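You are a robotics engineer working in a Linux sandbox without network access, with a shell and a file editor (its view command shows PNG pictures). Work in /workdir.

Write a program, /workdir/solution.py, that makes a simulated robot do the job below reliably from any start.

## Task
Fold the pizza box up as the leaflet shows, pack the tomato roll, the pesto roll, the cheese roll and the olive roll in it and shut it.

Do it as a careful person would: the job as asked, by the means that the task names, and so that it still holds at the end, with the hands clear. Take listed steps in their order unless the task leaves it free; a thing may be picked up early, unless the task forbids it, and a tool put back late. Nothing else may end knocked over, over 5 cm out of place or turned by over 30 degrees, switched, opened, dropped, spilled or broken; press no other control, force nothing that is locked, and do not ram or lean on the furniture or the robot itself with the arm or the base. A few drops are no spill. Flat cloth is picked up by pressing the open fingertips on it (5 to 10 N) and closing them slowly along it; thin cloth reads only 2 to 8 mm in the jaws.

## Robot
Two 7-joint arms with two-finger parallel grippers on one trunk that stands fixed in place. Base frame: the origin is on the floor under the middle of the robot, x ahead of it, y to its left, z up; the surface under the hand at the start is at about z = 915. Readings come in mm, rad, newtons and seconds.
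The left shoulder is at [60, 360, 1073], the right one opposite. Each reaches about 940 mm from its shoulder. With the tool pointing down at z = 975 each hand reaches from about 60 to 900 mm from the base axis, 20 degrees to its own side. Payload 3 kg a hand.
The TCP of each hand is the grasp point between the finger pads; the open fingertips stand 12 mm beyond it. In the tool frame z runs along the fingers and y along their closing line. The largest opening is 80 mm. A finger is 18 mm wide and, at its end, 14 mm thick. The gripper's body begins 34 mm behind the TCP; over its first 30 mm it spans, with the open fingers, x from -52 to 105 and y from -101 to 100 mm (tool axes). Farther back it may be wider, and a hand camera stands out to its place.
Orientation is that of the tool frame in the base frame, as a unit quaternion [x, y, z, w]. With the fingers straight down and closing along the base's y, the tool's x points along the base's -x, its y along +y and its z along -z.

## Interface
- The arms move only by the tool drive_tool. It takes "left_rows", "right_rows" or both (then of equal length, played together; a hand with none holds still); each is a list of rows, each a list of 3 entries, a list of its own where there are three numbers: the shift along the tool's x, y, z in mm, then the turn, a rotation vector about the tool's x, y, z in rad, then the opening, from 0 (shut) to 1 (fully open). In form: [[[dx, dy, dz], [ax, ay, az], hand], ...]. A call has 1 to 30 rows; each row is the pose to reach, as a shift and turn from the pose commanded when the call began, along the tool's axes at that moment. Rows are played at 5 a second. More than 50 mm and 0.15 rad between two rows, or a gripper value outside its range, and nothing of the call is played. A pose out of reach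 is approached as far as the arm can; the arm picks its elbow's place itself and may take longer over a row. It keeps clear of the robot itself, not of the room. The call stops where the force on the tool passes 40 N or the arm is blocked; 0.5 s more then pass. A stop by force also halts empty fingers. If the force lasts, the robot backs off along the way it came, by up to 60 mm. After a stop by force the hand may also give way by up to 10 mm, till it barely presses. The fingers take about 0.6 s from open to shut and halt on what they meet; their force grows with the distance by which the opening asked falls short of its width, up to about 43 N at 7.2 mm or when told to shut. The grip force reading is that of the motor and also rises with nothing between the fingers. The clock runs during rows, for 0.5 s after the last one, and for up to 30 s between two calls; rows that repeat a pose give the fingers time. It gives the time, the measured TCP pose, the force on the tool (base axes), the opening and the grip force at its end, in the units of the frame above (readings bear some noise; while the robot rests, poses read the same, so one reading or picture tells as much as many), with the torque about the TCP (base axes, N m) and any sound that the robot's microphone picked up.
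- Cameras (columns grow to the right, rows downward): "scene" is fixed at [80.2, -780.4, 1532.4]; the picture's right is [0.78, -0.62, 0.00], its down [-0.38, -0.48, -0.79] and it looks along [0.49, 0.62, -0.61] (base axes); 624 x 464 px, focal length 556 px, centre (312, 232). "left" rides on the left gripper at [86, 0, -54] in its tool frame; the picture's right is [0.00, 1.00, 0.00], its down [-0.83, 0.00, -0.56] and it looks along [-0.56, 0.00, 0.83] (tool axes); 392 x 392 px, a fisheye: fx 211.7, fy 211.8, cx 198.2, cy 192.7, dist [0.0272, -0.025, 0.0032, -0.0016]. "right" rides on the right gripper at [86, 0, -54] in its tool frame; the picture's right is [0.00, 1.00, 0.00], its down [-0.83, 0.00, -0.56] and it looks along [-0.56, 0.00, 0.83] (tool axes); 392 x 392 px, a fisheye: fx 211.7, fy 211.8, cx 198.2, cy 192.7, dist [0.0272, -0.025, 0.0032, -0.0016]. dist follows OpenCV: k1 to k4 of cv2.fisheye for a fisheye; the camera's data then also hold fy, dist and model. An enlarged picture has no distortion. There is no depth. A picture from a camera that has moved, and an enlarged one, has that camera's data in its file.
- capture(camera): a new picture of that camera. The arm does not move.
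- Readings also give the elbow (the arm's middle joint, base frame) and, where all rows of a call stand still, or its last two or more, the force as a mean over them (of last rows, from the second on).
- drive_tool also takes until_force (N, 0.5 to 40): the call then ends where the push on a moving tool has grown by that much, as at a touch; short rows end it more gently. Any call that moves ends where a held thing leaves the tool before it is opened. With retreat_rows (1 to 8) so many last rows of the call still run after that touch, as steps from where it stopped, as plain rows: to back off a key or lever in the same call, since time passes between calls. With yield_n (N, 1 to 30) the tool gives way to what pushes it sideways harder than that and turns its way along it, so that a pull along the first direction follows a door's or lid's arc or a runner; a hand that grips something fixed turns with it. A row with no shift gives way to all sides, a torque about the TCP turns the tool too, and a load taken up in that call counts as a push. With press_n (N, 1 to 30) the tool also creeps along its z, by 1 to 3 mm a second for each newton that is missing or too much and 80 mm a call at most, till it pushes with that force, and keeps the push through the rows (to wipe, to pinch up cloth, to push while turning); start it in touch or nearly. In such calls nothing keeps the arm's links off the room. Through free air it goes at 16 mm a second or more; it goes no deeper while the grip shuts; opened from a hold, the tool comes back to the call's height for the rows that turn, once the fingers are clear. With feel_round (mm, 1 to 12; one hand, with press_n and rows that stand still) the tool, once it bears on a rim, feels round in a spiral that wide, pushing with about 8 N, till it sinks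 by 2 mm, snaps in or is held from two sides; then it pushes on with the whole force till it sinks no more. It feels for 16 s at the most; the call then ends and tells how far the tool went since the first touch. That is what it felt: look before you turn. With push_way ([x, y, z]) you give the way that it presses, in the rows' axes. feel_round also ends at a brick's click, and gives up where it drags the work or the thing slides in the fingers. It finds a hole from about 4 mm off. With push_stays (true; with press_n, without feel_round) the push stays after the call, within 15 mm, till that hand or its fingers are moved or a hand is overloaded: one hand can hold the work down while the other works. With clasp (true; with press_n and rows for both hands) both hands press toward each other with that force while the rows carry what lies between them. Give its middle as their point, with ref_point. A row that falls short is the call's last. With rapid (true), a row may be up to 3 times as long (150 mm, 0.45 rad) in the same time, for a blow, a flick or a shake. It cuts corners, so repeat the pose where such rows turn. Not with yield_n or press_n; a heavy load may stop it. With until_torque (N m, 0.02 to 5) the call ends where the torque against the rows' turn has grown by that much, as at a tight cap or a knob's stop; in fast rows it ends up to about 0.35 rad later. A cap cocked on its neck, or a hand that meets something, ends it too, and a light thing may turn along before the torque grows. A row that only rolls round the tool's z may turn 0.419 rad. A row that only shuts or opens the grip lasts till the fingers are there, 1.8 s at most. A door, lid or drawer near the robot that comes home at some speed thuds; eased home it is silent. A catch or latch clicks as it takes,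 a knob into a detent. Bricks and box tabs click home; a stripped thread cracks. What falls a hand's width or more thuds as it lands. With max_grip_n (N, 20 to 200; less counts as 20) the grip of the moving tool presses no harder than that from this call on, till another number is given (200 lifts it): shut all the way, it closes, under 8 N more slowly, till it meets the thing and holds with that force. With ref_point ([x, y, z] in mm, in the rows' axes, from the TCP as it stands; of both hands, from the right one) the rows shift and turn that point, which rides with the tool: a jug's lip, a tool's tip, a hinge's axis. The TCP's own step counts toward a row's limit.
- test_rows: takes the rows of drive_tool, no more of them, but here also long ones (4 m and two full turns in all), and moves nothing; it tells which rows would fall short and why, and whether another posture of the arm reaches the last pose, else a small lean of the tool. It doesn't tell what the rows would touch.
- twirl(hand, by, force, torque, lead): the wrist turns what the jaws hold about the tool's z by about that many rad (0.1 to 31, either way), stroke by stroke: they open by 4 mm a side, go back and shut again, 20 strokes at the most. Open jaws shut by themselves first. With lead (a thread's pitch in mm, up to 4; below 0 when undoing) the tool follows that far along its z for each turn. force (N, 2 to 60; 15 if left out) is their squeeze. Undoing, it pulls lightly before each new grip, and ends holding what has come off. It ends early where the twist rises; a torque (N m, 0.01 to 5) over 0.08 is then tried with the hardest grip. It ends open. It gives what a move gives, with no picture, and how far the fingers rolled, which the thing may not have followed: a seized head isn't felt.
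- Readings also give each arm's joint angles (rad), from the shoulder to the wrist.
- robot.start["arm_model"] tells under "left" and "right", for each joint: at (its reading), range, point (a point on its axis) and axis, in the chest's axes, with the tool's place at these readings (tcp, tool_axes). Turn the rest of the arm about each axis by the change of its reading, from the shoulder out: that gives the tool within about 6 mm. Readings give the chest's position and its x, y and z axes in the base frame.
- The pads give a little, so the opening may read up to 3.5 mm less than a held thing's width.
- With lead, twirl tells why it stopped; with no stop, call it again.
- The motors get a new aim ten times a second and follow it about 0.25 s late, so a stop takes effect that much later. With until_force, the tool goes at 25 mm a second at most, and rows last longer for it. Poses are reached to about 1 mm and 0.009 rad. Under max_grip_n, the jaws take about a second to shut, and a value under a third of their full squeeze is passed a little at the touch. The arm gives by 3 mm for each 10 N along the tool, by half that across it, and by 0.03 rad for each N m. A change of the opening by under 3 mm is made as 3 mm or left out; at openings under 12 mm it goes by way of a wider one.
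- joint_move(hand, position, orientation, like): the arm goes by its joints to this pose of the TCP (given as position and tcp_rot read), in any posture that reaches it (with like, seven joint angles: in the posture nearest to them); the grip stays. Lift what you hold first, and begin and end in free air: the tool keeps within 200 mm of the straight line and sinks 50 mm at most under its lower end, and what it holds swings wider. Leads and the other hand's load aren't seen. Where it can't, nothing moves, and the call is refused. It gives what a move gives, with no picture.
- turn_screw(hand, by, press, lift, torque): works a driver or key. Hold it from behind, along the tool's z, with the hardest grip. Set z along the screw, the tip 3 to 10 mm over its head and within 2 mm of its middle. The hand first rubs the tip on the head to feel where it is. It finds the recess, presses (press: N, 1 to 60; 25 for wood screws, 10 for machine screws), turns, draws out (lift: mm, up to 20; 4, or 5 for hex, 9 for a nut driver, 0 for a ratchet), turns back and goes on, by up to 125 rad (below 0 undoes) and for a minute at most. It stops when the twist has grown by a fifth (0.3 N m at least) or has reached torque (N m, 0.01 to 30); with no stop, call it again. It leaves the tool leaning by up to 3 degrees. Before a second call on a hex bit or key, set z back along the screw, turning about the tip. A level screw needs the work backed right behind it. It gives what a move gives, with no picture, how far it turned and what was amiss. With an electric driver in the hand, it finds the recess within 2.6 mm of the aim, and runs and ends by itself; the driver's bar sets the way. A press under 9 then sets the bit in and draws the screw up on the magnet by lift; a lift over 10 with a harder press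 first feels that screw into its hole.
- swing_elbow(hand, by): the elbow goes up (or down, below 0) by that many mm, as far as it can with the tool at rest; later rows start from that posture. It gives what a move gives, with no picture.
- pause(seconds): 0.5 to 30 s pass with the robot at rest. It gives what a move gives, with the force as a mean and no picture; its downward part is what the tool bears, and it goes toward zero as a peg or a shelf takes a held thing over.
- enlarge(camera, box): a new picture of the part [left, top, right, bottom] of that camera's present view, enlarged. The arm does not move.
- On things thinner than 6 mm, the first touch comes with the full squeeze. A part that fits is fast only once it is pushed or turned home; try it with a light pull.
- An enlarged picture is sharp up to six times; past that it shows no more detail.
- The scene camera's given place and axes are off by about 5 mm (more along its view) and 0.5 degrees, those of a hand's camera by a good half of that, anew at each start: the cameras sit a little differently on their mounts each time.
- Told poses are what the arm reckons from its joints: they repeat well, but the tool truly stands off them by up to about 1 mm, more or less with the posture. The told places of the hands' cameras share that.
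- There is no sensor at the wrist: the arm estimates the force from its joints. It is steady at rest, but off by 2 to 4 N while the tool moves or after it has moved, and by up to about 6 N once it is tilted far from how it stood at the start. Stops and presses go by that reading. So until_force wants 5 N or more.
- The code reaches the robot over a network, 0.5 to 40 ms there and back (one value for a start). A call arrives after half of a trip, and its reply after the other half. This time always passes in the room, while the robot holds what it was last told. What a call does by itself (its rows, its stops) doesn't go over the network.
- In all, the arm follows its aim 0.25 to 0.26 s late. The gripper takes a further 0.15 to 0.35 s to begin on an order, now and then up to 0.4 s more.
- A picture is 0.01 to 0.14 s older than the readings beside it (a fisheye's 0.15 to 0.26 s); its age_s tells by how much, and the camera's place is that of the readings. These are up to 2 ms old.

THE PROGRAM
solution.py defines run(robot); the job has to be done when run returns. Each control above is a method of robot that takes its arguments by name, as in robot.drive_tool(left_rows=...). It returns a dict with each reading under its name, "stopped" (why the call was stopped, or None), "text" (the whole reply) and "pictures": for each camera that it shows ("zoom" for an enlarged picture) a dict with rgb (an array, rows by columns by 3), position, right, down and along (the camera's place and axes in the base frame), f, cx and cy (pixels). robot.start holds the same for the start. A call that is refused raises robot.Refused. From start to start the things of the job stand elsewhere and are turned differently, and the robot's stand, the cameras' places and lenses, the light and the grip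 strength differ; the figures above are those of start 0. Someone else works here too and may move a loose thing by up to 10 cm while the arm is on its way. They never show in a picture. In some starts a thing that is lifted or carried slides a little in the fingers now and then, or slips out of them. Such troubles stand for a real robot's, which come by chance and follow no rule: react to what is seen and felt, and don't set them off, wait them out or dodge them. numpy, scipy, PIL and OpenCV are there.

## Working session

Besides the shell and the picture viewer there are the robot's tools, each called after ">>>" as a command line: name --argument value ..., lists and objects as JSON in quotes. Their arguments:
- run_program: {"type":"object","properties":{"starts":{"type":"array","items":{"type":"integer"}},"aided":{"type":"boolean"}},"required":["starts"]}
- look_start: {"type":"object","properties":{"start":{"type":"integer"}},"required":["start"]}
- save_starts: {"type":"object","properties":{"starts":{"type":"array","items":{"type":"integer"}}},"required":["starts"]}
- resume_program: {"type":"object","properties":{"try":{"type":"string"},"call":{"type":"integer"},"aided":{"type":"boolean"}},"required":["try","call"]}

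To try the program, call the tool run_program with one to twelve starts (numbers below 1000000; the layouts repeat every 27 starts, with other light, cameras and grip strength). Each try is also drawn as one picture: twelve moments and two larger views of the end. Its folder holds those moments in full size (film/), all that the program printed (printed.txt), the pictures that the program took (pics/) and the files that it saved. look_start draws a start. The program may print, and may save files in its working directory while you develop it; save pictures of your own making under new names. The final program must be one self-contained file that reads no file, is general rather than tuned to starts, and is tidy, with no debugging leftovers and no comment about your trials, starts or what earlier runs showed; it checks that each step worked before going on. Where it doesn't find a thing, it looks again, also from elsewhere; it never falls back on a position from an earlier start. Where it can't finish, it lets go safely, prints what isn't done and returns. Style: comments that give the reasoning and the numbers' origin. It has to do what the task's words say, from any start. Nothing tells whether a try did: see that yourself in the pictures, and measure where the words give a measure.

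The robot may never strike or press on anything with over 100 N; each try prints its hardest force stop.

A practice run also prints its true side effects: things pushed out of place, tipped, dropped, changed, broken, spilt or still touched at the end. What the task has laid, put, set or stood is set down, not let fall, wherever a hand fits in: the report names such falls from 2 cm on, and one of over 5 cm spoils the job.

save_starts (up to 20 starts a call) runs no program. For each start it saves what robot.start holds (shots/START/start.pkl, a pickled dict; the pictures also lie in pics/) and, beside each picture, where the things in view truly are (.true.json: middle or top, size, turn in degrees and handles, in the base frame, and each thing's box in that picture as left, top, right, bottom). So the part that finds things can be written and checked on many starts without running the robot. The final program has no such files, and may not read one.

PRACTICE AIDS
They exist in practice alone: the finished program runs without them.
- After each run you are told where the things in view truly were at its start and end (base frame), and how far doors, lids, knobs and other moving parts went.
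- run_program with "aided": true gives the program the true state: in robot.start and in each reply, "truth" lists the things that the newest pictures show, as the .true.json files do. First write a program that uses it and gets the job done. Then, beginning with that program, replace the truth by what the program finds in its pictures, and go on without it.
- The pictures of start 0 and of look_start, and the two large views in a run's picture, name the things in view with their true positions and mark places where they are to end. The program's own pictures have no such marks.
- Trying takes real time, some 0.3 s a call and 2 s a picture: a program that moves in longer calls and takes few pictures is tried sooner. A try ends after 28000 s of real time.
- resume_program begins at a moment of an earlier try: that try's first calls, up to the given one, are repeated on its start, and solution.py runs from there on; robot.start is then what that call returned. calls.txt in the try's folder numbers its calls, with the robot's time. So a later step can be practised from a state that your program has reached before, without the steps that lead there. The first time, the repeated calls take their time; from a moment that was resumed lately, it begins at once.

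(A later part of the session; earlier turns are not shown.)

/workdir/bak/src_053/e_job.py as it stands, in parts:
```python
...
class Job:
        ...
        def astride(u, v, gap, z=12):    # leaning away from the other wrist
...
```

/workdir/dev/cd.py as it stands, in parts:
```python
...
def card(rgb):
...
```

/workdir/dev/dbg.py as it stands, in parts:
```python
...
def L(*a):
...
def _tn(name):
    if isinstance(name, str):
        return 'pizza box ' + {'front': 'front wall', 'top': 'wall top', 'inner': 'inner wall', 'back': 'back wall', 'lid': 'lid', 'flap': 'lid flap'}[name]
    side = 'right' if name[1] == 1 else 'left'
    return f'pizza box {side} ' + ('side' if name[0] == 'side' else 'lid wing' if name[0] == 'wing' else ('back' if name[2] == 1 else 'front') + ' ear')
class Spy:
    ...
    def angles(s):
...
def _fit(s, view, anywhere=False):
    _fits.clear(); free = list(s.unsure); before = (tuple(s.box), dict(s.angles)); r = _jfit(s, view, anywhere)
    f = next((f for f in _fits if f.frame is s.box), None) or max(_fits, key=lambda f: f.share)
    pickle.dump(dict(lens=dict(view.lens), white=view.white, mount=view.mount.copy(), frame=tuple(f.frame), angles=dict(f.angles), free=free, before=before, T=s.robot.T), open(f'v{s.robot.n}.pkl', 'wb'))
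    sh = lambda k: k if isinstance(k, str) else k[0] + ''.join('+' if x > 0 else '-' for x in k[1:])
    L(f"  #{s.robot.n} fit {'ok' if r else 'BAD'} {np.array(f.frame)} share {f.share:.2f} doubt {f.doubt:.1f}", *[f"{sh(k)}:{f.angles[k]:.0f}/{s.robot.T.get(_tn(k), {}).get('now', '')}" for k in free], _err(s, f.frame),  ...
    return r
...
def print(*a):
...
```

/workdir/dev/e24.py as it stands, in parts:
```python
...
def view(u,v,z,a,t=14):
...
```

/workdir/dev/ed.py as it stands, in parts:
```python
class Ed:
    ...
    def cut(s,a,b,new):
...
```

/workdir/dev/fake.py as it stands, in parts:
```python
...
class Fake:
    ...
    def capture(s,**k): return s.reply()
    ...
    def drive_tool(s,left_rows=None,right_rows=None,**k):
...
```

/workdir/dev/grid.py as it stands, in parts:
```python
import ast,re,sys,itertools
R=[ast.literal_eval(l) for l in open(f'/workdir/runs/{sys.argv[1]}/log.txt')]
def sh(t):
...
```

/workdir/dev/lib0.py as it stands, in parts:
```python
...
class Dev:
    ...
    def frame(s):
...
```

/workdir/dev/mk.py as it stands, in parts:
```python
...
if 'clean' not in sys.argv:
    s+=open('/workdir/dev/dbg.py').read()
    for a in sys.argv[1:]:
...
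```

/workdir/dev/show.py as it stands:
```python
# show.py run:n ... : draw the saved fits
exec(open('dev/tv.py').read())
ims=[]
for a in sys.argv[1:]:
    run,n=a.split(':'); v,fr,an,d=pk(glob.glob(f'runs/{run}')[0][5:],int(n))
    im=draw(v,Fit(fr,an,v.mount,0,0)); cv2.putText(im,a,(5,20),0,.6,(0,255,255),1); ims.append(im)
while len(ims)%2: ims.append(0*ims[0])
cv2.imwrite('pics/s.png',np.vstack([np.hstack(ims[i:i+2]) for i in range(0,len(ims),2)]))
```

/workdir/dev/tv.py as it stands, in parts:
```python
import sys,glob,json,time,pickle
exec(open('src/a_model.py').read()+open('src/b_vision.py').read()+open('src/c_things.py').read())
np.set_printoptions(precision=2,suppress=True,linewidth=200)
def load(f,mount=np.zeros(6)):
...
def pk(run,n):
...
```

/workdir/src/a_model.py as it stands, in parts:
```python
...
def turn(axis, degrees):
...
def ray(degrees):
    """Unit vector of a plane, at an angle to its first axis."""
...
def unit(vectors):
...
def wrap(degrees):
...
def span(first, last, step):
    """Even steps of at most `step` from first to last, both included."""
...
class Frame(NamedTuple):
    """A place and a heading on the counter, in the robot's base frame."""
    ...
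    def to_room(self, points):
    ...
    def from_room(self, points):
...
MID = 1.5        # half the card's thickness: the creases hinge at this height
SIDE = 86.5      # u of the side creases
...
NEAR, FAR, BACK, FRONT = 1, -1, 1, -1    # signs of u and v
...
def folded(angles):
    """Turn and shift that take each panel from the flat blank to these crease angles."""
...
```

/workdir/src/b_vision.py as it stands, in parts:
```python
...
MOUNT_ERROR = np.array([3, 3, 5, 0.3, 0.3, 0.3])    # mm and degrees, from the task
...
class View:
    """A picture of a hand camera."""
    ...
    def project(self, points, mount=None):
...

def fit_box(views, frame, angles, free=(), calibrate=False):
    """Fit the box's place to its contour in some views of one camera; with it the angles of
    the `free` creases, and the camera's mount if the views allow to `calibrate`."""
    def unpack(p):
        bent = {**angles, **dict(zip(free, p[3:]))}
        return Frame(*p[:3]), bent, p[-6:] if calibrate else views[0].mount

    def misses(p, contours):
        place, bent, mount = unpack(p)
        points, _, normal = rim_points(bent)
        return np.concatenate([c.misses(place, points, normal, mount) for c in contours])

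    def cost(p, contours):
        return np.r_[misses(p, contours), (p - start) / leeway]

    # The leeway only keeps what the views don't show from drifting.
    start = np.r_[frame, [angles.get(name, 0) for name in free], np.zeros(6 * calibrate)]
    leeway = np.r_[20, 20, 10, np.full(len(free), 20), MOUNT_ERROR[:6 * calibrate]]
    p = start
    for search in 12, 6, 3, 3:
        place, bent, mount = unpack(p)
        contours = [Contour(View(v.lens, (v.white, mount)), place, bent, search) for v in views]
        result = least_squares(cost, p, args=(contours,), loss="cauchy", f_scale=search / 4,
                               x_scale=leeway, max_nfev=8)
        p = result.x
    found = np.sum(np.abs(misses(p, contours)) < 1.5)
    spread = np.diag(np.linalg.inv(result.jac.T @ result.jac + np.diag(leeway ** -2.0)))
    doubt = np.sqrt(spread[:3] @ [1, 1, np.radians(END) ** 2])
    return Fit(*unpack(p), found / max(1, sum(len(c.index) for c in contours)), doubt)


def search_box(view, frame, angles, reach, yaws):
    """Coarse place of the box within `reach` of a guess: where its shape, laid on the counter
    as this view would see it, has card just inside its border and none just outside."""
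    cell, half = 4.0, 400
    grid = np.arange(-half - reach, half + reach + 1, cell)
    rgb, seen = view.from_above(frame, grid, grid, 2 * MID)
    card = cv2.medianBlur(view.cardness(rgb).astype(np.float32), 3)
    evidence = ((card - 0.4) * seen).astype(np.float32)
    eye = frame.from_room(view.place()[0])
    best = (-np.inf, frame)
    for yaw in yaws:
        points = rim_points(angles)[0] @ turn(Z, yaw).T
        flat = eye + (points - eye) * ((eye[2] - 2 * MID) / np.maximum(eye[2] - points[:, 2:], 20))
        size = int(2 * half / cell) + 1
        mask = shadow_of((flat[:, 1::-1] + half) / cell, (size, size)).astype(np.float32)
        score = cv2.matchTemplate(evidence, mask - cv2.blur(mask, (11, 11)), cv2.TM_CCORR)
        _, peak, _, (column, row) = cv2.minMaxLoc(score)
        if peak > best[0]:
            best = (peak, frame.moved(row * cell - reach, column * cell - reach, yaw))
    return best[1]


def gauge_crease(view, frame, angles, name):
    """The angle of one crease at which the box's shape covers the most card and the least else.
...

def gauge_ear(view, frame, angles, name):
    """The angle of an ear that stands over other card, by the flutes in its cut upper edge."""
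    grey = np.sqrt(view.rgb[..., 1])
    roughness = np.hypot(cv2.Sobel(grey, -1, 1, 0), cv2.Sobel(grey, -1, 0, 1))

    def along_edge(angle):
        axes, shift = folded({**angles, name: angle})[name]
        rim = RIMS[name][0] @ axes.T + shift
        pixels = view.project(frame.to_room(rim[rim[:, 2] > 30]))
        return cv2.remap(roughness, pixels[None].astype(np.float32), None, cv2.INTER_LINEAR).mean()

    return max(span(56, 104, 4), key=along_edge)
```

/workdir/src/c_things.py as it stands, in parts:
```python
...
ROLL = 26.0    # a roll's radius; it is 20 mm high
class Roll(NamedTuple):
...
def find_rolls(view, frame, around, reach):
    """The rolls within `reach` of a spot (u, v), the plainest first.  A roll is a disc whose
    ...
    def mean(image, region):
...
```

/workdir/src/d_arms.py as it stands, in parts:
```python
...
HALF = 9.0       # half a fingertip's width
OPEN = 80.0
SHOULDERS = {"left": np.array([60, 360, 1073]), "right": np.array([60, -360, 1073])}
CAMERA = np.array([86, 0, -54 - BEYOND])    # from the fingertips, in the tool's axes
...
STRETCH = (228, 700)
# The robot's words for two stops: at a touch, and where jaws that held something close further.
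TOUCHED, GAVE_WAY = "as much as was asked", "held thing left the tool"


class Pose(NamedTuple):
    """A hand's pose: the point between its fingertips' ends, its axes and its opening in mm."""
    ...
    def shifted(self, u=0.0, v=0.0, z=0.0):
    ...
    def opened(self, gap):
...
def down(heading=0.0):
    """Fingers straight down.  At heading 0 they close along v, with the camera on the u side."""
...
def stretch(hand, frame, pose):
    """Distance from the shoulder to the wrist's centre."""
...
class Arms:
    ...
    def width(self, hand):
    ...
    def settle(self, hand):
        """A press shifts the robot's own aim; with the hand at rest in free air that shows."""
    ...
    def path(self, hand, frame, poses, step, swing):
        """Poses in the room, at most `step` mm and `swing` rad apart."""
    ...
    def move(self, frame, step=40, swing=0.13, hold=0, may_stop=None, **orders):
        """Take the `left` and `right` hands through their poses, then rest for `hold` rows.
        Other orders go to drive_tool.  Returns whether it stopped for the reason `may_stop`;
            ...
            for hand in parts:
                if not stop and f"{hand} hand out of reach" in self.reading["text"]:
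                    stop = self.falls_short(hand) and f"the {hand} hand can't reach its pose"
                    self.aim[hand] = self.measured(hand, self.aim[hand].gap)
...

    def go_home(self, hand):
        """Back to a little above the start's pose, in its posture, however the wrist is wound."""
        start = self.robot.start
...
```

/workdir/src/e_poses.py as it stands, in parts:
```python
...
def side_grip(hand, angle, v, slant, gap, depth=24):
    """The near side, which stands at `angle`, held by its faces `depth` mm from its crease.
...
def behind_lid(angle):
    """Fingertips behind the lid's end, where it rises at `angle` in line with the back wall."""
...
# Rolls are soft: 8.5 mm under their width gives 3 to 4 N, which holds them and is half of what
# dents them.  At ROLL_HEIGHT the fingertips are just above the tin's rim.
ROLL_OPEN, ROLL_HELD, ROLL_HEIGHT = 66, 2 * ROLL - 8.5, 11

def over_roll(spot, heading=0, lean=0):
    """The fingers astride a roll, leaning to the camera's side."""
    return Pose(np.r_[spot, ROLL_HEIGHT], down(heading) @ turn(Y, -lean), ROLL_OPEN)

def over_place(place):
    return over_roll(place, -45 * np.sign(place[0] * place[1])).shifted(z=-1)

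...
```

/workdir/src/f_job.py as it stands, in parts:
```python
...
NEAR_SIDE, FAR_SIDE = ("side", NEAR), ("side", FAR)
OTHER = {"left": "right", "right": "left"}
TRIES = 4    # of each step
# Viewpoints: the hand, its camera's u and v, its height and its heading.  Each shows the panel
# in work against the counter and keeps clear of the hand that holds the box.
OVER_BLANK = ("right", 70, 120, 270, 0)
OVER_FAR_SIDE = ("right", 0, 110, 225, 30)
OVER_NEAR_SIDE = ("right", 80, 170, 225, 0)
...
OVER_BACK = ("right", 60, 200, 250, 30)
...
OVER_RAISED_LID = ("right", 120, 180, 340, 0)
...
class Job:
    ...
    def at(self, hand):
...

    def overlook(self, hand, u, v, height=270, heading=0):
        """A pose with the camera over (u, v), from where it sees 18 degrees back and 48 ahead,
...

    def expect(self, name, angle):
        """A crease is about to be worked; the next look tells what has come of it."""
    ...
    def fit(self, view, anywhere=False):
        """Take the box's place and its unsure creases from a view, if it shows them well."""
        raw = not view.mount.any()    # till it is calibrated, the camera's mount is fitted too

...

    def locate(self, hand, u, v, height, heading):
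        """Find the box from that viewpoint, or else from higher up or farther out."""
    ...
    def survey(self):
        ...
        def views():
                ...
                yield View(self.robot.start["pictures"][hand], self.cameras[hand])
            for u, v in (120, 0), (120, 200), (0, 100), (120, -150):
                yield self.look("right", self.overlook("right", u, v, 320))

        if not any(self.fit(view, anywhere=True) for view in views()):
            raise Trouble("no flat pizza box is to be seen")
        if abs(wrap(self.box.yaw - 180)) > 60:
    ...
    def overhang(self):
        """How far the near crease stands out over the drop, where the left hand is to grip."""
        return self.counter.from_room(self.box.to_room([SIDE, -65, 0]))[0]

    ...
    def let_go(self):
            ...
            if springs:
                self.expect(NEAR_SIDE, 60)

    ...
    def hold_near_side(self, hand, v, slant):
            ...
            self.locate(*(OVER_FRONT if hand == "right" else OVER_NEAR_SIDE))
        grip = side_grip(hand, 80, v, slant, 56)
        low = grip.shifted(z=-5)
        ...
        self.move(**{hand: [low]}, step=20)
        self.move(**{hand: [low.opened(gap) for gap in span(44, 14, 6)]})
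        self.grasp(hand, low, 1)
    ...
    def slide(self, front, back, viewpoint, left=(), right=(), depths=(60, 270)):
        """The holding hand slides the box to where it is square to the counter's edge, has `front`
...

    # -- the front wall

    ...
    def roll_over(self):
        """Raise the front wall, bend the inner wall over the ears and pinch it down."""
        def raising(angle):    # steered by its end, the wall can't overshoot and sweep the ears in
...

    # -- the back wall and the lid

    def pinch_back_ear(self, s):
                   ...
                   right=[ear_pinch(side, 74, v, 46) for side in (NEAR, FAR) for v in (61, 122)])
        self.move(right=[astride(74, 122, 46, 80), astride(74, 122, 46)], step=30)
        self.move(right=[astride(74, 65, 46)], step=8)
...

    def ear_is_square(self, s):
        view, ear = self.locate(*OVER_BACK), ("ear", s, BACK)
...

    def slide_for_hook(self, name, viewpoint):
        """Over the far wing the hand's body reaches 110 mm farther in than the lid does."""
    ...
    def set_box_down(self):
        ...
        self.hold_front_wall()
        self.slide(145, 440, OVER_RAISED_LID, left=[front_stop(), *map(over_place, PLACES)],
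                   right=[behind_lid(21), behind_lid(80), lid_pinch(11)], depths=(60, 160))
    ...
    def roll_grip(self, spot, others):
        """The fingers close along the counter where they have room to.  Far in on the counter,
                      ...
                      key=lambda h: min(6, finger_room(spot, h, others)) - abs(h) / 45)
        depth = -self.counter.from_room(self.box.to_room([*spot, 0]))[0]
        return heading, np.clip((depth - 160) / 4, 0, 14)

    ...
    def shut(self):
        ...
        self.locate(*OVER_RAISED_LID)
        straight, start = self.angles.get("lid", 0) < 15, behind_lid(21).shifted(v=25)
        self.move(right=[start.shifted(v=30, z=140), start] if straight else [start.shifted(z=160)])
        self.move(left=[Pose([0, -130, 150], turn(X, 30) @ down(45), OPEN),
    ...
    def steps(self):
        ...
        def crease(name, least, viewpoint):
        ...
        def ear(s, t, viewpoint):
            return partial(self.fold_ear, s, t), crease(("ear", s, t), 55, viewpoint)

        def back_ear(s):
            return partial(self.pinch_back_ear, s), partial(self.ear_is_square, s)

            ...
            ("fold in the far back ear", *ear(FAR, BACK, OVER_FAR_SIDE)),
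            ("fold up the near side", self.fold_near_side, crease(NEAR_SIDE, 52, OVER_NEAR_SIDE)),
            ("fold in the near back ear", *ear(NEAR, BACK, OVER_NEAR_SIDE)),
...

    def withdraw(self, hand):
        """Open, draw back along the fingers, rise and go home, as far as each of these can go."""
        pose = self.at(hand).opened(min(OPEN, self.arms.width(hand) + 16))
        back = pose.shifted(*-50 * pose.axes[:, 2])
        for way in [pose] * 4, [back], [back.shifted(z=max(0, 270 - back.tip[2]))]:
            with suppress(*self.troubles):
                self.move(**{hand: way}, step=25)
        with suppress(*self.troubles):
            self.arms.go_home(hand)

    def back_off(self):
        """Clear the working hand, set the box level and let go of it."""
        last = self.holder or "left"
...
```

```bash
cd /workdir; mkdir -p bak/src_054; cp src/* bak/src_054/; python3 - <<'E'
exec(open('/workdir/dev/ed.py').read())
with Ed('b_vision') as e:
    e('''def fit_box(views, frame, angles, free=(), calibrate=False):
''','''def fit_box(views, frame, angles, free=(), calibrate=False, searches=(12, 6, 3, 3)):
''')
    e('''if the views allow to `calibrate`."""''','''if the views allow to `calibrate`.  Edges are
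    sought so many pixels either side of the contour, round by round."""''')
    e('''    leeway = np.r_[20, 20, 10, np.full(len(free), 20), MOUNT_ERROR[:6 * calibrate]]
    p = start
    for search in 12, 6, 3, 3:''','''    leeway = np.r_[20, 20, 10, np.full(len(free), 4), MOUNT_ERROR[:6 * calibrate]]
    p = start
    for search in searches:''')
    e('''                               x_scale=leeway, max_nfev=8)''','''                               bounds=(start - 5 * leeway, start + 5 * leeway),
                               x_scale=leeway, max_nfev=8)''')
    e('''def search_box(''','''def match_box(view, frame, angles, unsure):
    """The best fit from a guess.  A wide search for edges makes up for a poor guess, but can be
    led off by shadows, so a narrow one is tried too; and the `unsure` creases are tried both as
    expected and as gauged.  Till the camera is calibrated, its mount is fitted as well."""
    def best(frame, angles):
        return max((fit_box([view], frame, angles, unsure, not view.mount.any(), searches)
                    for searches in ((4, 3, 3), (12, 6, 3, 3))), key=lambda fit: fit.share)

    fit = best(frame, angles)
    gauged = dict(fit.angles)
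    for name in unsure * min(2, len(unsure)):    # one panel may hide another
        gauged[name] = gauge_crease(view, fit.frame, gauged, name)
    return max(fit, best(fit.frame, gauged), key=lambda f: f.share) if unsure else fit


def search_box(''')
    s=open('/workdir/src/b_vision.py').read()
    e(s[s.index('def gauge_ear'):],'''def gauge_ear(view, frame, angles, name):
    """An ear is seen edge on, and in front of other card.  What shows its angle is the line along
    which the flutes in its cut upper edge come and go, every 6 mm."""
    _, s, t = name
    grey = np.log(view.rgb[..., 1] + 10)
    edge = np.array([[s * 132.5, t * v, MID] for v in span(94, 121, 1)])

    def ripple(angle):
        axes, shift = folded({**angles, name: angle})[name]
        pixels = view.project(frame.to_room(edge @ axes.T + shift))
        line = cv2.remap(grey, pixels[None].astype(np.float32), None, cv2.INTER_LINEAR)[0]
        return np.median(np.abs(line[6:] + line[:-6] - 2 * line[3:-3]))

    return max(span(-8, 104, 2), key=ripple)
''')
with Ed('f_job') as e:
    e.cut('''        raw = not view.mount.any()    # till''','''    def locate(''','''        ears = [name for name in self.unsure if name[0] == "ear"]
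        others = [name for name in self.unsure if name not in ears]
        fit = match_box(view, self.box, self.angles, others)
        if anywhere or fit.share < 0.75:    # it may have been moved
            reach, yaws = (320, span(-176, 180, 4)) if anywhere else (120, span(-32, 32, 4))
            guess = search_box(view, self.box, self.angles, reach, yaws)
            fit = max(fit, match_box(view, guess, self.angles, others), key=lambda f: f.share)
        # A holding hand and the box's own shade hide up to two fifths of the contour.
        if fit.share < 0.5 or fit.doubt > (2.5 if view.mount.any() else 8):
            return False
        self.box, self.angles, self.unsure = fit.frame, fit.angles, []
        self.angles.update({ear: gauge_ear(view, self.box, self.angles, ear) for ear in ears})
        return True

''')
E
cat dev/ed.py; sed -n '/def fit(self/,/def stands/p' src/f_job.py | tail -14
cat > dev/refit.py <<'E'
# refit.py GLOB : redo the saved fits with the present code; prints those that are off
exec(open('dev/tv.py').read()+open('src/d_arms.py').read()+open('src/e_poses.py').read()+open('src/f_job.py').read())
import re,os
def tn(name):
    if isinstance(name,str): return 'pizza box '+{'front':'front wall','top':'wall top','inner':'inner wall','back':'back wall','lid':'lid','flap':'lid flap'}[name]
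    return f"pizza box {'right' if name[1]==1 else 'left'} "+('side' if name[0]=='side' else 'lid wing' if name[0]=='wing' else ('back' if name[2]==1 else 'front')+' ear')
sh=lambda k:k if isinstance(k,str) else k[0]+''.join('+' if x>0 else '-' for x in k[1:])
E_=[];t0=time.time()
for run in sorted(glob.glob('runs/'+sys.argv[1])):
    log=open(run+'/log.txt').read(); run=run[5:]
    for n in sorted(int(os.path.basename(f)[1:-4]) for f in glob.glob(f'runs/{run}/v*.pkl')):
        v,fr,an,d=pk(run,n); T=d['T']; j=Job.__new__(Job); j.box=Frame(*d['before'][0]); j.angles=dict(d['before'][1]); j.unsure=list(d['free'])
        if 'pizza box' not in T or n==0: continue
        step=re.findall(r'== (.*?) call',log[:log.index(f'#{n} ')])[-1]
        if step.startswith('square') and not j.unsure and 'ear ' in log[log.index(f'#{n} '):].split('\n')[1][:7]: j.unsure=[('ear',1 if 'near' in step else -1,1)]; j.angles[j.unsure[0]]=88
        for k in j.angles:
            if k not in j.unsure and abs(j.angles[k]-T.get(tn(k),{}).get('now',j.angles[k]))>15 and k[0]!='side' or abs(j.angles[k])>130: j.angles[k]=T.get(tn(k),{}).get('now',70)
        un=list(j.unsure); F=[]; mb=match_box
        def match_box(*a): F.append(mb(*a)); return F[-1]
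        ok=j.fit(v); match_box=mb; b=T['pizza box']; e=np.r_[j.box.from_room([*b['centre'][:2],915])[:2],wrap(b['yaw']-j.box.yaw)]; s=max(f.share for f in F)
        da=[(sh(k),round(j.angles[k]),T.get(tn(k),{}).get('now')) for k in un]
        if v.mount.any() and ok: E_.append(e)
        if 'all' in sys.argv or not ok or s<.62 or (v.mount.any() and (np.abs(e)>[3,3,1.5]).any()) or any(t is not None and abs(a-t)>6 for _,a,t in da): print(run[-7:],n,step[-16:],ok,f'{s:.2f}',e.round(1),*da)
print(len(E_),'rms',np.sqrt(np.mean(np.square(E_),0)),'time',round(time.time()-t0))
E
python3 dev/refit.py '054*'
```

```text
class Ed:
    def __init__(s,f): s.f='/workdir/src/'+f+'.py'; s.s=open(s.f).read()
    def __enter__(s): return s
    def __call__(s,a,b):
        assert s.s.count(a)==1,(a,s.s.count(a)); s.s=s.s.replace(a,b)
    def cut(s,a,b,new):
        i=s.s.index(a); j=s.s.index(b,i); s.s=s.s[:i]+new+s.s[j:]
    def __exit__(s,t,*a):
        if t is None: open(s.f,'w').write(s.s)
            return False
        self.box, self.angles, self.unsure = fit.frame, fit.angles, []
        self.angles.update({ear: gauge_ear(view, self.box, self.angles, ear) for ear in ears})
        return True

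    def locate(self, hand, u, v, height, heading):
        """Find the box from that viewpoint, or else from higher up or farther out."""
        for du, dz, anywhere in (0, 0, False), (-30, 40, False), (60, 60, True):
            view = self.look(hand, self.overlook(hand, u + du, v, height + dz, heading))
            if self.fit(view, anywhere):
                return view
        raise Trouble("the box doesn't show in the shape and place that it should have")

    def stands(self, name, least, viewpoint):
_start1 76 he far front ear True 0.97 [ 3.7 -0.7  0.2] ('ear--', 64, 72.7)
_start1 82 the far back ear True 0.85 [ 4.5 -0.9  0.5] ('ear-+', 62, 68.7)
_start1 87 up the near side True 0.82 [ 4.  -2.2  0. ]
_start1 91 up the near side True 0.94 [ 3.2 -1.6  0.5]
_start1 97 he near back ear True 0.92 [ 3.3 -2.   0.4] ('ear++', 70, 68.0)
_start6 69 he far front ear True 0.95 [ 3.8 -0.1  0.3] ('ear--', 62, 71.0)
_start6 75 the far back ear True 0.91 [3.6 0.5 0.3] ('ear-+', 66, 71.6)
_start6 80 up the near side True 0.88 [ 4.2 -0.9  0.5]
_start6 90 he near back ear True 0.82 [3.  0.4 0.4] ('ear++', 70, 69.4)
_start7 70 he far front ear True 0.96 [ 2.8 -1.1  0. ] ('ear--', 60, 70.1)
_start7 76 the far back ear True 0.90 [ 3.  -0.6  0.2] ('ear-+', 64, 70.5)
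_start7 81 up the near side True 0.88 [ 3.1 -1.2  1. ]
_start7 389 shut the lid True 0.86 [-3.  -0.7 -0.4] ('back', 35, 34.8)
_start7 437 shut the lid True 0.73 [-5.8 -1.1  1.4] ('back', 88, None)
_start8 10 e counter's edge True 0.98 [3.1 0.9 0.2]
_start8 76 he far front ear True 0.92 [4.5 2.2 0.4] ('ear--', 58, 69.5)
_start8 82 the far back ear True 0.95 [3.3 2.1 0.3] ('ear-+', 66, 71.7)
_start8 87 up the near side True 0.90 [5.8 0.2 0.8]
_start8 146 e near front ear True 0.61 [ 1.1  1.9 -0.4] ('ear+-', 76, 72.0)
111 rms [2.16 1.09 0.4 ] time 40
```

```bash
cd /workdir; python3 dev/show.py 054_start8:87 054_start6:69; python3 - <<'E'
import pickle
for r,n in (('054_start8',87),('054_start8',76),('054_start6',69),('054_start6',80),('054_start1',87)):
    d=pickle.load(open(f'/workdir/runs/{r}/v{n}.pkl','rb')); T=d['T']; print(r,n,T['pizza box']['centre'],T['pizza box']['tilt'],{k:round(float(v)) for k,v in d['angles'].items()},{k[10:]:t['now'] for k,t in T.items() if 'side' in k})
E
```

```text
Traceback (most recent call last):
  File "<stdin>", line 3, in <module>
KeyError: 'now'
```

View /workdir/pics/s.png

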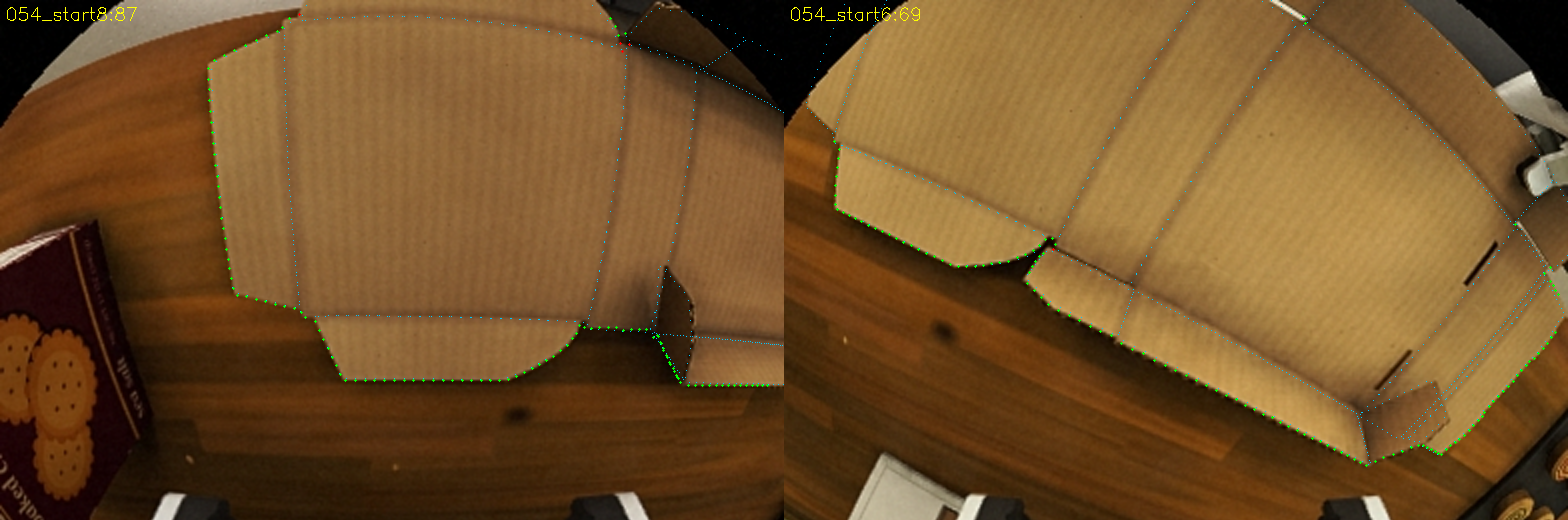

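```bash
cd /workdir; python3 - <<'E'
exec(open('/workdir/dev/ed.py').read())
with Ed('d_arms') as e:
    s=e.s; e(s[s.index('\n    def go_home'):],'')
    e('''TOUCHED, GAVE_WAY = "as much as was asked", "held thing left the tool"
''','''TOUCHED, GAVE_WAY = "as much as was asked", "held thing left the tool"
SHORT = "hand can't reach its pose"
''')
    e('''f"the {hand} hand can't reach its pose"''','''f"the {hand} {SHORT}"''')
with Ed('e_poses') as e:
    e('''# dents them.  At ROLL_HEIGHT the fingertips are just above the tin's rim.
ROLL_OPEN, ROLL_HELD, ROLL_HEIGHT = 66, 2 * ROLL - 8.5, 11''','''# dents them.  At ROLL_HEIGHT the fingertips are 2 mm above the tin's rim.
ROLL_OPEN, ROLL_HELD, ROLL_HEIGHT = 66, 2 * ROLL - 8.5, 12''')
    e('''    return Pose(np.r_[spot, ROLL_HEIGHT], down(heading) @ turn(Y, -lean), ROLL_OPEN)''',
      '''    height = ROLL_HEIGHT + (HALF - 3) * ray(lean)[1]    # the fingertips have 3 mm chamfers
    return Pose(np.r_[spot, height], down(heading) @ turn(Y, -lean), ROLL_OPEN)''')
    e('''.shifted(z=-1)''','''.shifted(z=-1)''')
with Ed('f_job') as e:
    e('''TRIES = 4    # of each step
''','''TRIES = 4    # of each step
# Wall cabinets hang from 530 mm up, with handles 245 mm behind the counter's edge.  The wrist ends
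# 300 mm above the fingertips, so these stay under HEADROOM unless they are within FORECOURT.
HEADROOM, FORECOURT = 215, 165
''')
    e.cut('''    def overlook(''','''    def expect(''','''    def depth(self, u, v):
        """How far a spot lies behind the counter's edge."""
        return -self.counter.from_room(self.box.to_room([u, v, 0]))[0]

    def within_room(self, hand, pose):
        """That pose, or the nearest one that the arm reaches and the cabinets allow."""
        if pose.tip[2] > HEADROOM and self.counter:
            pose = pose.shifted(max(0, self.depth(*pose.tip[:2]) - FORECOURT))
        elif pose.tip[2] > HEADROOM:
            pose = pose.shifted(z=HEADROOM - pose.tip[2])
        while stretch(hand, self.box, pose) > STRETCH[1] - 5:
            pose = pose.shifted(*10 * unit(self.box.from_room(SHOULDERS[hand]) - pose.tip)[:2])
        return pose

    def overlook(self, hand, u, v, height=270, heading=0):
        """A pose with the camera over (u, v), from where it sees 18 degrees back and 48 ahead."""
        tip = np.array([u, v, height]) - down(heading) @ CAMERA
        return self.within_room(hand, Pose(tip, down(heading), OPEN))

    def rest(self, hand):
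        """Out of the other hand's way.  From any heading that the hand has had, the short way
        round to this one stays within the wrist's range."""
        v, heading = (400, 30) if hand == "right" else (-500, -30)
        pose = self.within_room(hand, Pose(np.array([70, v, 264]), down(heading), OPEN))
        self.move(**{hand: [pose]}, may_stop=SHORT)

    def look(self, hand, pose):
        """A picture from there, once the arm has settled: pictures are a quarter second old."""
        self.move(**{hand: [pose]}, hold=2, may_stop=SHORT)
        self.arms.settle(hand)
        return View(self.robot.capture(camera=hand)["pictures"][hand], self.cameras[hand])

''')
    e('''            for u, v in (120, 0), (120, 200), (0, 100), (120, -150):
                yield self.look("right", self.overlook("right", u, v, 320))

''','''            for u, v in (120, 0), (120, 200), (0, 100), (120, -150):
                yield self.look("right", self.overlook("right", u, v, 280))

        self.move(right=[self.within_room("right", self.at("right"))])
''')
    e('''        return self.counter.from_room(self.box.to_room([SIDE, -65, 0]))[0]''','''        return -self.depth(SIDE, -65)''')
    e('''        depth = -self.counter.from_room(self.box.to_room([*spot, 0]))[0]
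        return heading, np.clip((depth - 160) / 4, 0, 14)''','''        return heading, np.clip((self.depth(*spot) - 160) / 4, 0, 14)''')
    e('''grip = side_grip(hand, 80, v, slant, 56)''','''grip = side_grip(hand, 80, v, slant, 66)''')
    e('''span(44, 14, 6)''','''span(56, 14, 6)''')
    e('''self.expect(NEAR_SIDE, 60)''','''self.expect(NEAR_SIDE, 56)''')
    e('''crease(NEAR_SIDE, 52, OVER_NEAR_SIDE)''','''crease(NEAR_SIDE, 45, OVER_NEAR_SIDE)''')
    e('''crease(("ear", s, t), 55, viewpoint)''','''crease(("ear", s, t), 45, viewpoint)''')
    e.cut('''    def ear_is_square''','''    def slide_for_hook''','')
    e('''partial(self.ear_is_square, s)''','''crease(("ear", s, BACK), 78, OVER_BACK)''')
    e('''        self.move(right=[astride(74, 122, 46, 80), astride(74, 122, 46)], step=30)''','''        self.expect(("ear", s, BACK), 88)
        self.move(right=[astride(74, 122, 46, 80), astride(74, 122, 46)], step=30)''')
    e('''self.slide(145, 440, OVER_RAISED_LID''','''self.slide(145, 480, OVER_RAISED_LID''')
    e('''behind_lid(21).shifted(v=25)
        self.move(right=[start.shifted(v=30, z=140), start] if straight else [start.shifted(z=160)])''','''behind_lid(21).shifted(v=20)
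        self.move(right=[start.shifted(z=150), start] if straight else [start.shifted(z=150)])''')
    e.cut('''    def withdraw(''','''    def back_off''','''    def withdraw(self, hand):
        """Open, draw back along the fingers, rise and go aside, as far as each of these can go."""
        pose = self.at(hand).opened(min(OPEN, self.arms.width(hand) + 16))
        back = pose.shifted(*-50 * pose.axes[:, 2] * (pose.tip[2] < HEADROOM - 50))
        for way in [pose] * 4, [back], [back.shifted(z=max(0, HEADROOM - back.tip[2]))]:
            with suppress(*self.troubles):
                self.move(**{hand: way}, step=25)
        if self.counter:
            with suppress(*self.troubles):
                self.rest(hand)

''')
import re
s=open('/workdir/dev/dbg.py').read(); s=re.sub(r"_wrap\(Job, 'ear_is_square'.*\n",'',s); s=s.replace("f\"{sh(k)}:{f.angles[k]:.0f}/","f\"{sh(k)}:{(s.angles if r else f.angles)[k]:.0f}/"); open('/workdir/dev/dbg.py','w').write(s)
E
sed -n 42,76p dev/fake.py
```

```text
    def spheres(s):
        L,T=s.fk(s.q); o=[]
        for k,v in SP.items():
            v=np.array(v)*1000; o.append(np.c_[v[:,:3]@L[k-1][:3,:3].T+L[k-1][:3,3],v[:,3],np.full(len(v),k)])
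        v=np.array(HS,float); o.append(np.c_[v[:,:3]@T[:3,:3].T+T[:3,3],v[:,3],np.full(len(v),8)])
        return np.vstack(o)
class Refused(Exception): pass
class Fake:
    fake=True; Refused=Refused
    def __init__(s,start=0,box=None,xe=435,say=True):
        st=pickle.load(open(f'/workdir/shots/{start}/start.pkl','rb')); s.A={h:Arm(h,st[h+'_joint angles']) for h in('left','right')}
        s.w={'left':80,'right':80}; s.t=0; s.box=box; s.xe=xe; s.cmd={h:a.fk(a.q)[1] for h,a in s.A.items()}; s.pics=st['pictures']; s.start=s.reply(); s.rep=''
    def reply(s):
        r={'stopped':None,'text':'','t':round(s.t,1),'pictures':s.pics,'truth':[{'name':'pizza box','centre':[s.box[0],s.box[1],916],'yaw':s.box[2],'tilt':0}]}
        for h,a in s.A.items():
            T=s.cmd[h]; r.update({h+'_position':T[:3,3].tolist(),h+'_tcp_rot':Rot.from_matrix(T[:3,:3]).as_quat().tolist(),h+'_ft_force':[0,0,0],h+'_torque':[0,0,0],h+'_gripper_width':s.w[h],h+'_grip_force':0,h+'_joint angles':a.q.tolist(),h+'_elbow':a.fk(a.q)[0][3][:3,3].tolist()})
        return r
    def capture(s,**k): return s.reply()
    enlarge=pause=capture
    def gap(s):
        a,b=s.A['left'].spheres(),s.A['right'].spheres(); D=np.linalg.norm(a[:,None,:3]-b[None,:,:3],axis=2)-a[:,None,3]-b[None,:,3]
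        i,j=np.unravel_index(D.argmin(),D.shape); return D[i,j],int(a[i,4]),int(b[j,4])
    def drive_tool(s,left_rows=None,right_rows=None,**k):
        rows={h:r for h,r in(('left',left_rows),('right',right_rows)) if r}; c0=dict(s.cmd); g=(999,0,0); err={h:0 for h in rows}; lim={h:(9,0) for h in rows}; low={h:999 for h in rows}
        for i in range(len(next(iter(rows.values())))):
            for h,r in rows.items():
                D=np.eye(4); D[:3,3]=r[i][0]; D[:3,:3]=Rot.from_rotvec(r[i][1]).as_matrix(); T=c0[h]@D
                assert np.linalg.norm(T[:3,3]-s.cmd[h][:3,3])<50.01, 'row too long'
                s.cmd[h]=T; s.w[h]=max(2.6,80*r[i][2]); a=s.A[h]
                err[h]=max(err[h],a.ik(T[:3,3],T[:3,:3])); m=np.minimum(a.q-LO,HI-a.q); m[3]=min(m[3],-.47-a.q[3]); lim[h]=min(lim[h],(m.min(),m.argmin()+1))
                P=a.spheres(); P=P[(P[:,4]>2)&((P[:,4]<8)|(P[:,3]>20))]; dx=np.maximum(0,s.xe-P[:,0]); low[h]=min(low[h],(np.hypot(dx,np.maximum(0,P[:,2]-915))-P[:,3]).min())
            g=min(g,s.gap()); s.t+=.2
        s.t+=.5; s.res=(g,err,lim,low)
        s.rep=f'gap {g[0]:.0f} L{g[1]}R{g[2]} '+' '.join(f"{h[0]}: "+(f'ERR {err[h]:.0f} ' if err[h]>1 else '')+f'lim {lim[h][0]:.2f} j{lim[h][1]} low {low[h]:.0f}' for h in rows)
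        return s.reply()
```

```bash
cd /workdir; cat > dev/x1.py <<'E'
def _carry(s, hand, source, target): raise _Until
def _pick(s, hand, spot, others):
    heading, lean = s.roll_grip(spot, others)
    view = s.look(hand, over_roll(spot, heading, lean).shifted(z=90))
    spot = min((r.spot for r in find_rolls(view, s.box, spot, 90)), key=lambda f: np.linalg.norm(f - spot))
    grip = over_roll(spot, heading, lean); R = s.robot
    def rd(r): return f"{r[hand+'_gripper_width']}/{r[hand+'_grip_force']}@{r['t']:.1f}" + ('!' if r['stopped'] else '')
    s.move(**{hand: [grip.shifted(z=30)]}); s.move(**{hand: [grip]}, step=5)
    row = lambda g, dz=0: [[0, 0, dz], [0, 0, 0], g / 80]
    D = lambda rows, **k: rd(R.drive_tool(**{hand + '_rows': rows}, **k)); P = lambda: rd(R.pause(seconds=0.5))
    for k in range(5): L('one row', D([row(43.5)]), P(), P(), D([row(43.5)] * 3), D([row(66)] * 2))
    for k in range(5): L('tiny move', D([row(43.5, -.3)]), P(), P(), D([row(43.5, .3)] * 3), D([row(66)] * 2))
    for k in range(3): L('steps', *[D([row(g)]) for g in (55.5, 52.5, 49.5, 46.5, 43.5)], P(), D([row(66)] * 2))
    L('force stop', D([row(43.5, -.3)]), P(), P(), D([row(43.5, -10)]), D([row(43.5, z) for z in (5, 10, 13, 16, 19)], until_force=5), R.last['stopped'], P(), D([row(66, 0)] * 2), D([row(66, -3)]))
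    for k in range(6): L('old', D([row(43.5)] * 6), P(), D([row(66)] * 2))
    L(R.last['text'])
    return grip
Job.pick_roll = _pick; Job.carry_roll = _carry
E
python3 dev/mk.py from=054_start7:pesto extra=x1
```

```text
resume 054_start7 call 267
```

>>> resume_program --try "054_start7" --call 267 --aided true

```text
start 7: the program ran to its end; ended at 641 s after 107 calls; force stops 0; side effects: pizza roll broken; picture: runs/055_start7/film.png
truly, at the start (base frame, mm): pizza box middle [715.0, -87.0, 916.0], turned 150.0 degrees; tomato roll middle [666.0, 263.0, 929.0], turned 92.0 degrees; pizza box inside top [714.0, -88.0, 918.0], turned 150.0 degrees; pesto roll middle [670.0, 179.0, 929.0], turned 162.0 degrees; cheese roll middle [750.0, 267.0, 929.0], turned -128.0 degrees; olive roll middle [754.0, 183.0, 929.0], turned -58.0 degrees; pizza box right back ear middle [562.0, -132.0, 916.0], turned to 0.0 degrees (shut 90.0, open 0.0); pizza box right lid wing middle [514.0, -237.0, 916.0], turned to 0.0 degrees (shut 90.0, open 0.0); pizza box back wall middle [658.0, -187.0, 916.0], turned to -0.0 degrees (shut 90.0, open 0.0); pizza box right side middle [618.0, -32.0, 916.0], turned to 0.0 degrees (shut 90.0, open 0.0); pizza box lid middle [603.0, -284.0, 916.0], turned to 0.0 degrees (shut 90.0, open 0.0); pizza box lid flap middle [551.0, -376.0, 916.0], turned to 0.0 degrees (shut 90.0, open 0.0); pizza box left back ear middle [754.0, -241.0, 916.0], turned to 0.0 degrees (shut 90.0, open 0.0); pizza box left lid wing middle [689.0, -336.0, 916.0], turned to 0.0 degrees (shut 90.0, open 0.0); pizza box right front ear middle [676.0, 70.0, 916.0], turned to -0.0 degrees (shut 90.0, open 0.0); small baking tin middle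 [710.0, 223.0, 920.0], turned 92.0 degrees
truly, at the end (base frame, mm): pizza box middle [624.0, -64.0, 916.0], turned -179.0 degrees; tomato roll middle [660.0, -94.0, 928.0], turned 141.0 degrees; pizza box inside top [624.0, -65.0, 918.0], turned -179.0 degrees; pesto roll middle [672.0, 179.0, 929.0], turned 171.0 degrees; cheese roll middle [750.0, 267.0, 929.0], turned -128.0 degrees; olive roll middle [754.0, 183.0, 929.0], turned -58.0 degrees; small baking tin middle [710.0, 223.0, 920.0], turned 92.0 degrees; pizza box front wall middle [623.0, 28.0, 941.0], turned to 89.5 degrees (shut 90.0, open 0.0); toaster browning dial middle [827.0, 210.0, 953.0], turned to 100.0 degrees (shut 0.0, open 250.0); pizza box wall top middle [623.0, 25.0, 965.0], turned to 80.1 degrees (shut 90.0, open 0.0); pizza box inner wall middle [623.0, 21.0, 942.0], turned to 98.9 degrees (shut 90.0, open 0.0); toaster cancel button middle [830.0, 270.0, 953.0], slid to -0.0 (shut 0.0, open 2.0); cracker box flap middle [708.0, -560.0, 1125.0], turned to -0.0 degrees (shut 0.0, open 190.0); pizza box lid flap middle [628.0, -337.0, 1061.0], turned to 57.7 degrees (shut 90.0, open 0.0); pizza box left side middle [711.0, -63.0, 941.0], turned to 88.8 degrees (shut 90.0, open 0.0); kitchen scale tare button middle [826.0, 377.0, 934.0], slid to -0.0 (shut 0.0, open 2.0)
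truly, parts that move: pizza box right back ear turns from 90 (shut) to 0 (open) degrees: 0 at the start, 0 to 150.7 on the way, 87.8 at the end; pizza box right lid wing turns from 90 (shut) to 0 (open) degrees: 0 at the start, 0 to 158.2 on the way, 91 at the end; pizza box back wall turns from 90 (shut) to 0 (open) degrees: -0 at the start, -5.7 to 34.8 on the way, 34.8 at the end; pizza box right side turns from 90 (shut) to 0 (open) degrees: 0 at the start, -0.3 to 98.1 on the way, 88.7 at the end; pizza box lid turns from 90 (shut) to 0 (open) degrees: 0 at the start, -3.4 to 11.4 on the way, -0.5 at the end; pizza box lid flap turns from 90 (shut) to 0 (open) degrees: 0 at the start, 0 to 103.3 on the way, 57.7 at the end; pizza box left back ear turns from 90 (shut) to 0 (open) degrees: 0 at the start, -0.8 to 152.5 on the way, 85.5 at the end; pizza box left lid wing turns from 90 (shut) to 0 (open) degrees: 0 at the start, 0 to 155.4 on the way, 89.6 at the end
```

```bash
cd /workdir; grep -v '^    m' runs/055_start7/log.txt | cut -c1-250
```

```text
== pack the pesto roll call 268 t 518
  loose [[-46.0, -245.0], [-127.0, -331.0], [-131.0, -247.0]] true [[-35.0, 29.0, 13.0], [-47.0, -244.0, 14.0], [-128.0, -331.0, 14.0], [-131.0, -247.0, 14.0]]
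one row 38.1/15.9@529.3! 43.2/7.9@530.3 43.6/1.8@531.3 43.7/2.0@532.4 65.7/0.1@533.8
one row 37.1/12.5@535.1! 43.9/1.5@536.1 43.9/0.0@537.1 43.5/0.1@538.8 66.5/0.1@540.1
one row 44.0/2.2@541.1 43.9/1.4@542.1 43.9/1.3@543.1 43.9/1.4@544.2 65.9/0.0@545.7
one row 42.7/2.1@547.0! 42.6/2.0@548.0 42.6/1.9@549.1 42.6/1.7@550.2 65.6/0.1@551.5
one row 43.1/9.6@552.6 44.3/0.4@553.6 37.3/13.2@554.6 43.8/0.0@555.0! 65.8/0.0@556.1
tiny move 43.0/3.1@557.2 42.7/1.9@558.3 42.7/2.1@559.3 42.7/2.1@559.6! 65.7/0.1@560.9
tiny move 42.4/2.0@562.2! 42.4/2.0@563.2 42.4/2.1@564.2 42.4/1.9@565.4 66.3/0.1@566.7
tiny move 43.8/1.8@567.8 43.7/1.5@568.8 43.7/1.9@569.9 43.7/2.0@571.0 65.7/0.1@572.3
tiny move 42.7/2.1@573.7! 42.7/1.9@574.8 42.7/2.3@575.8 42.7/2.1@576.9 65.7/0.1@578.2
tiny move 42.7/1.6@579.6! 42.7/2.4@580.6 42.7/2.0@581.6 42.7/2.1@582.7 65.7/0.1@584.0
steps 55.7/0.0@585.0 52.7/0.1@586.2 49.7/0.0@587.4 44.7/1.4@588.6 43.1/2.2@589.8 43.0/2.0@590.8 66.1/0.1@592.1
steps 55.1/0.1@593.0 52.1/0.1@594.3 49.1/0.0@595.5 46.2/0.7@596.8 42.7/1.7@597.8! 42.7/1.9@598.9 65.7/0.0@600.2
steps 55.7/0.0@601.1 52.7/0.1@602.3 49.7/0.2@603.6 44.5/1.0@604.8 37.0/10.8@606.9! 43.6/3.6@607.9 66.3/0.0@609.0
force stop 43.7/0.9@610.2 43.6/1.6@611.2 43.6/1.8@612.2 43.6/1.6@612.8! 43.7/1.7@614.0! stopped in row 4 (left hand): the force on the tool changed by as much as was asked; the commanded pose now lies on the row's line, as far along as the tool got 4
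old 42.2/2.6@618.3! 42.2/2.0@619.3 66.2/0.0@620.6
old 43.5/1.1@622.0! 43.5/1.5@623.0 65.5/0.0@624.4
old 43.8/1.3@626.5 43.8/1.1@627.5 65.8/0.0@628.8
old 43.2/1.6@630.3! 43.2/1.4@631.3 66.2/0.1@632.6
old 43.5/1.3@634.1! 43.5/1.3@635.1 65.5/0.0@636.6
old 43.8/0.9@638.8 43.8/0.9@639.8 65.8/0.0@641.1
t: 641.1
left_position: [668.0, 178.7, 942.7]
left_tcp_rot: [-0.002, 1.0, 0.0, 0.0]
left_ft_force: [0.0, 1.8, -0.8]
left_mean force: [0.07, 1.96, -0.64]
left_torque: [-0.09, 0.06, 0.05]
left_gripper_width: 65.8
left_grip_force: 0.0
left_joint angles: [0.171, 0.401, 0.129, 1.868, -0.066, 0.876, 0.335]
left_elbow: [254.1, 316.0, 1332.0]
right_position: [556.7, -465.5, 1191.3]
right_tcp_rot: [-0.261, 0.965, -0.001, -0.002]
right_ft_force: [-1.0, -1.7, -0.4]
right_mean force: [-0.99, -1.66, -0.41]
right_torque: [0.18, -0.07, 0.04]
right_gripper_width: 79.8
right_grip_force: 0.0
right_joint angles: [-0.154, -0.171, -0.051, 1.955, -0.012, 1.361, -0.73]
right_elbow: [86.1, -368.1, 1397.9]
left joints allow a turn about the tool's z of: [4.538, -1.92]
chest position: [0.0, 0.0, 1072.8]
chest axes: [[1.0, 0.0, 0.0], [0.0, 1.0, 0.0], [0.0, 0.0, 1.0]]
  end t 641.1 front=90 inner=99 Fside=89 flap=58 Nfe=90 top=80
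```

```bash
cd /workdir; cat > dev/x1.py <<'E'
def _carry(s, hand, source, target): raise _Until
def _pick(s, hand, spot, others):
    R = s.robot
    def rd(r): return f"{r[hand+'_gripper_width']}/{r[hand+'_grip_force']}" + ('!' if r['stopped'] else '')
    row = lambda g, dz=0: [[0, 0, dz], [0, 0, 0], g / 80]
    D = lambda rows, **k: rd(R.drive_tool(**{hand + '_rows': rows}, **k)); P = lambda: rd(R.pause(seconds=0.5))
    W = lambda: R.last[hand + '_gripper_width']; G = lambda: R.last[hand + '_grip_force']
    for d in .6, .9, 1.2, 1.5, 1.8, 2.2, 2.6:
        L('air', d, D([row(60)] * 3), *[D([row(W() - d)] * 3) for k in range(4)], P())
    L('air open', D([row(40)] * 3), *[(d, D([row(W() + d)] * 3)) for d in (.6, .9, 1.2, 1.5, 1.8, 2.2, 2.6)]); D([row(80)] * 2)
    for d, sp in zip((1.8, 2.2, 1.5), [spot] + others[:2]):
        heading, lean = -45 if sp is not spot else 0, 0
        view = s.look(hand, over_roll(sp, heading, lean).shifted(z=90))
        sp = min((r.spot for r in find_rolls(view, s.box, sp, 90)), key=lambda f: np.linalg.norm(f - sp))
        grip = over_roll(sp, heading, lean).shifted(z=1)
        s.move(**{hand: [grip.shifted(z=30)]}); s.move(**{hand: [grip]}, step=5)
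        for k in range(6):
            o = [D([row(53.5 + k * .5)] * 2)]; t = R.t
            for i in range(6):
                a = W() - d; o.append(D([row(a)] * 3))
                if G() > 2.2 or W() < 43: break
            L('roll', d, *o, '|', P(), D([row(a, -10)]), D([row(a, 10)]), f'{R.t - t:.0f}s'); D([row(66)] * 2)
        s.move(**{hand: [grip.shifted(z=90)]})
    return grip
Job.pick_roll = _pick; Job.carry_roll = _carry
E
python3 dev/mk.py from=054_start7:pesto extra=x1
```

```text
resume 054_start7 call 267
```

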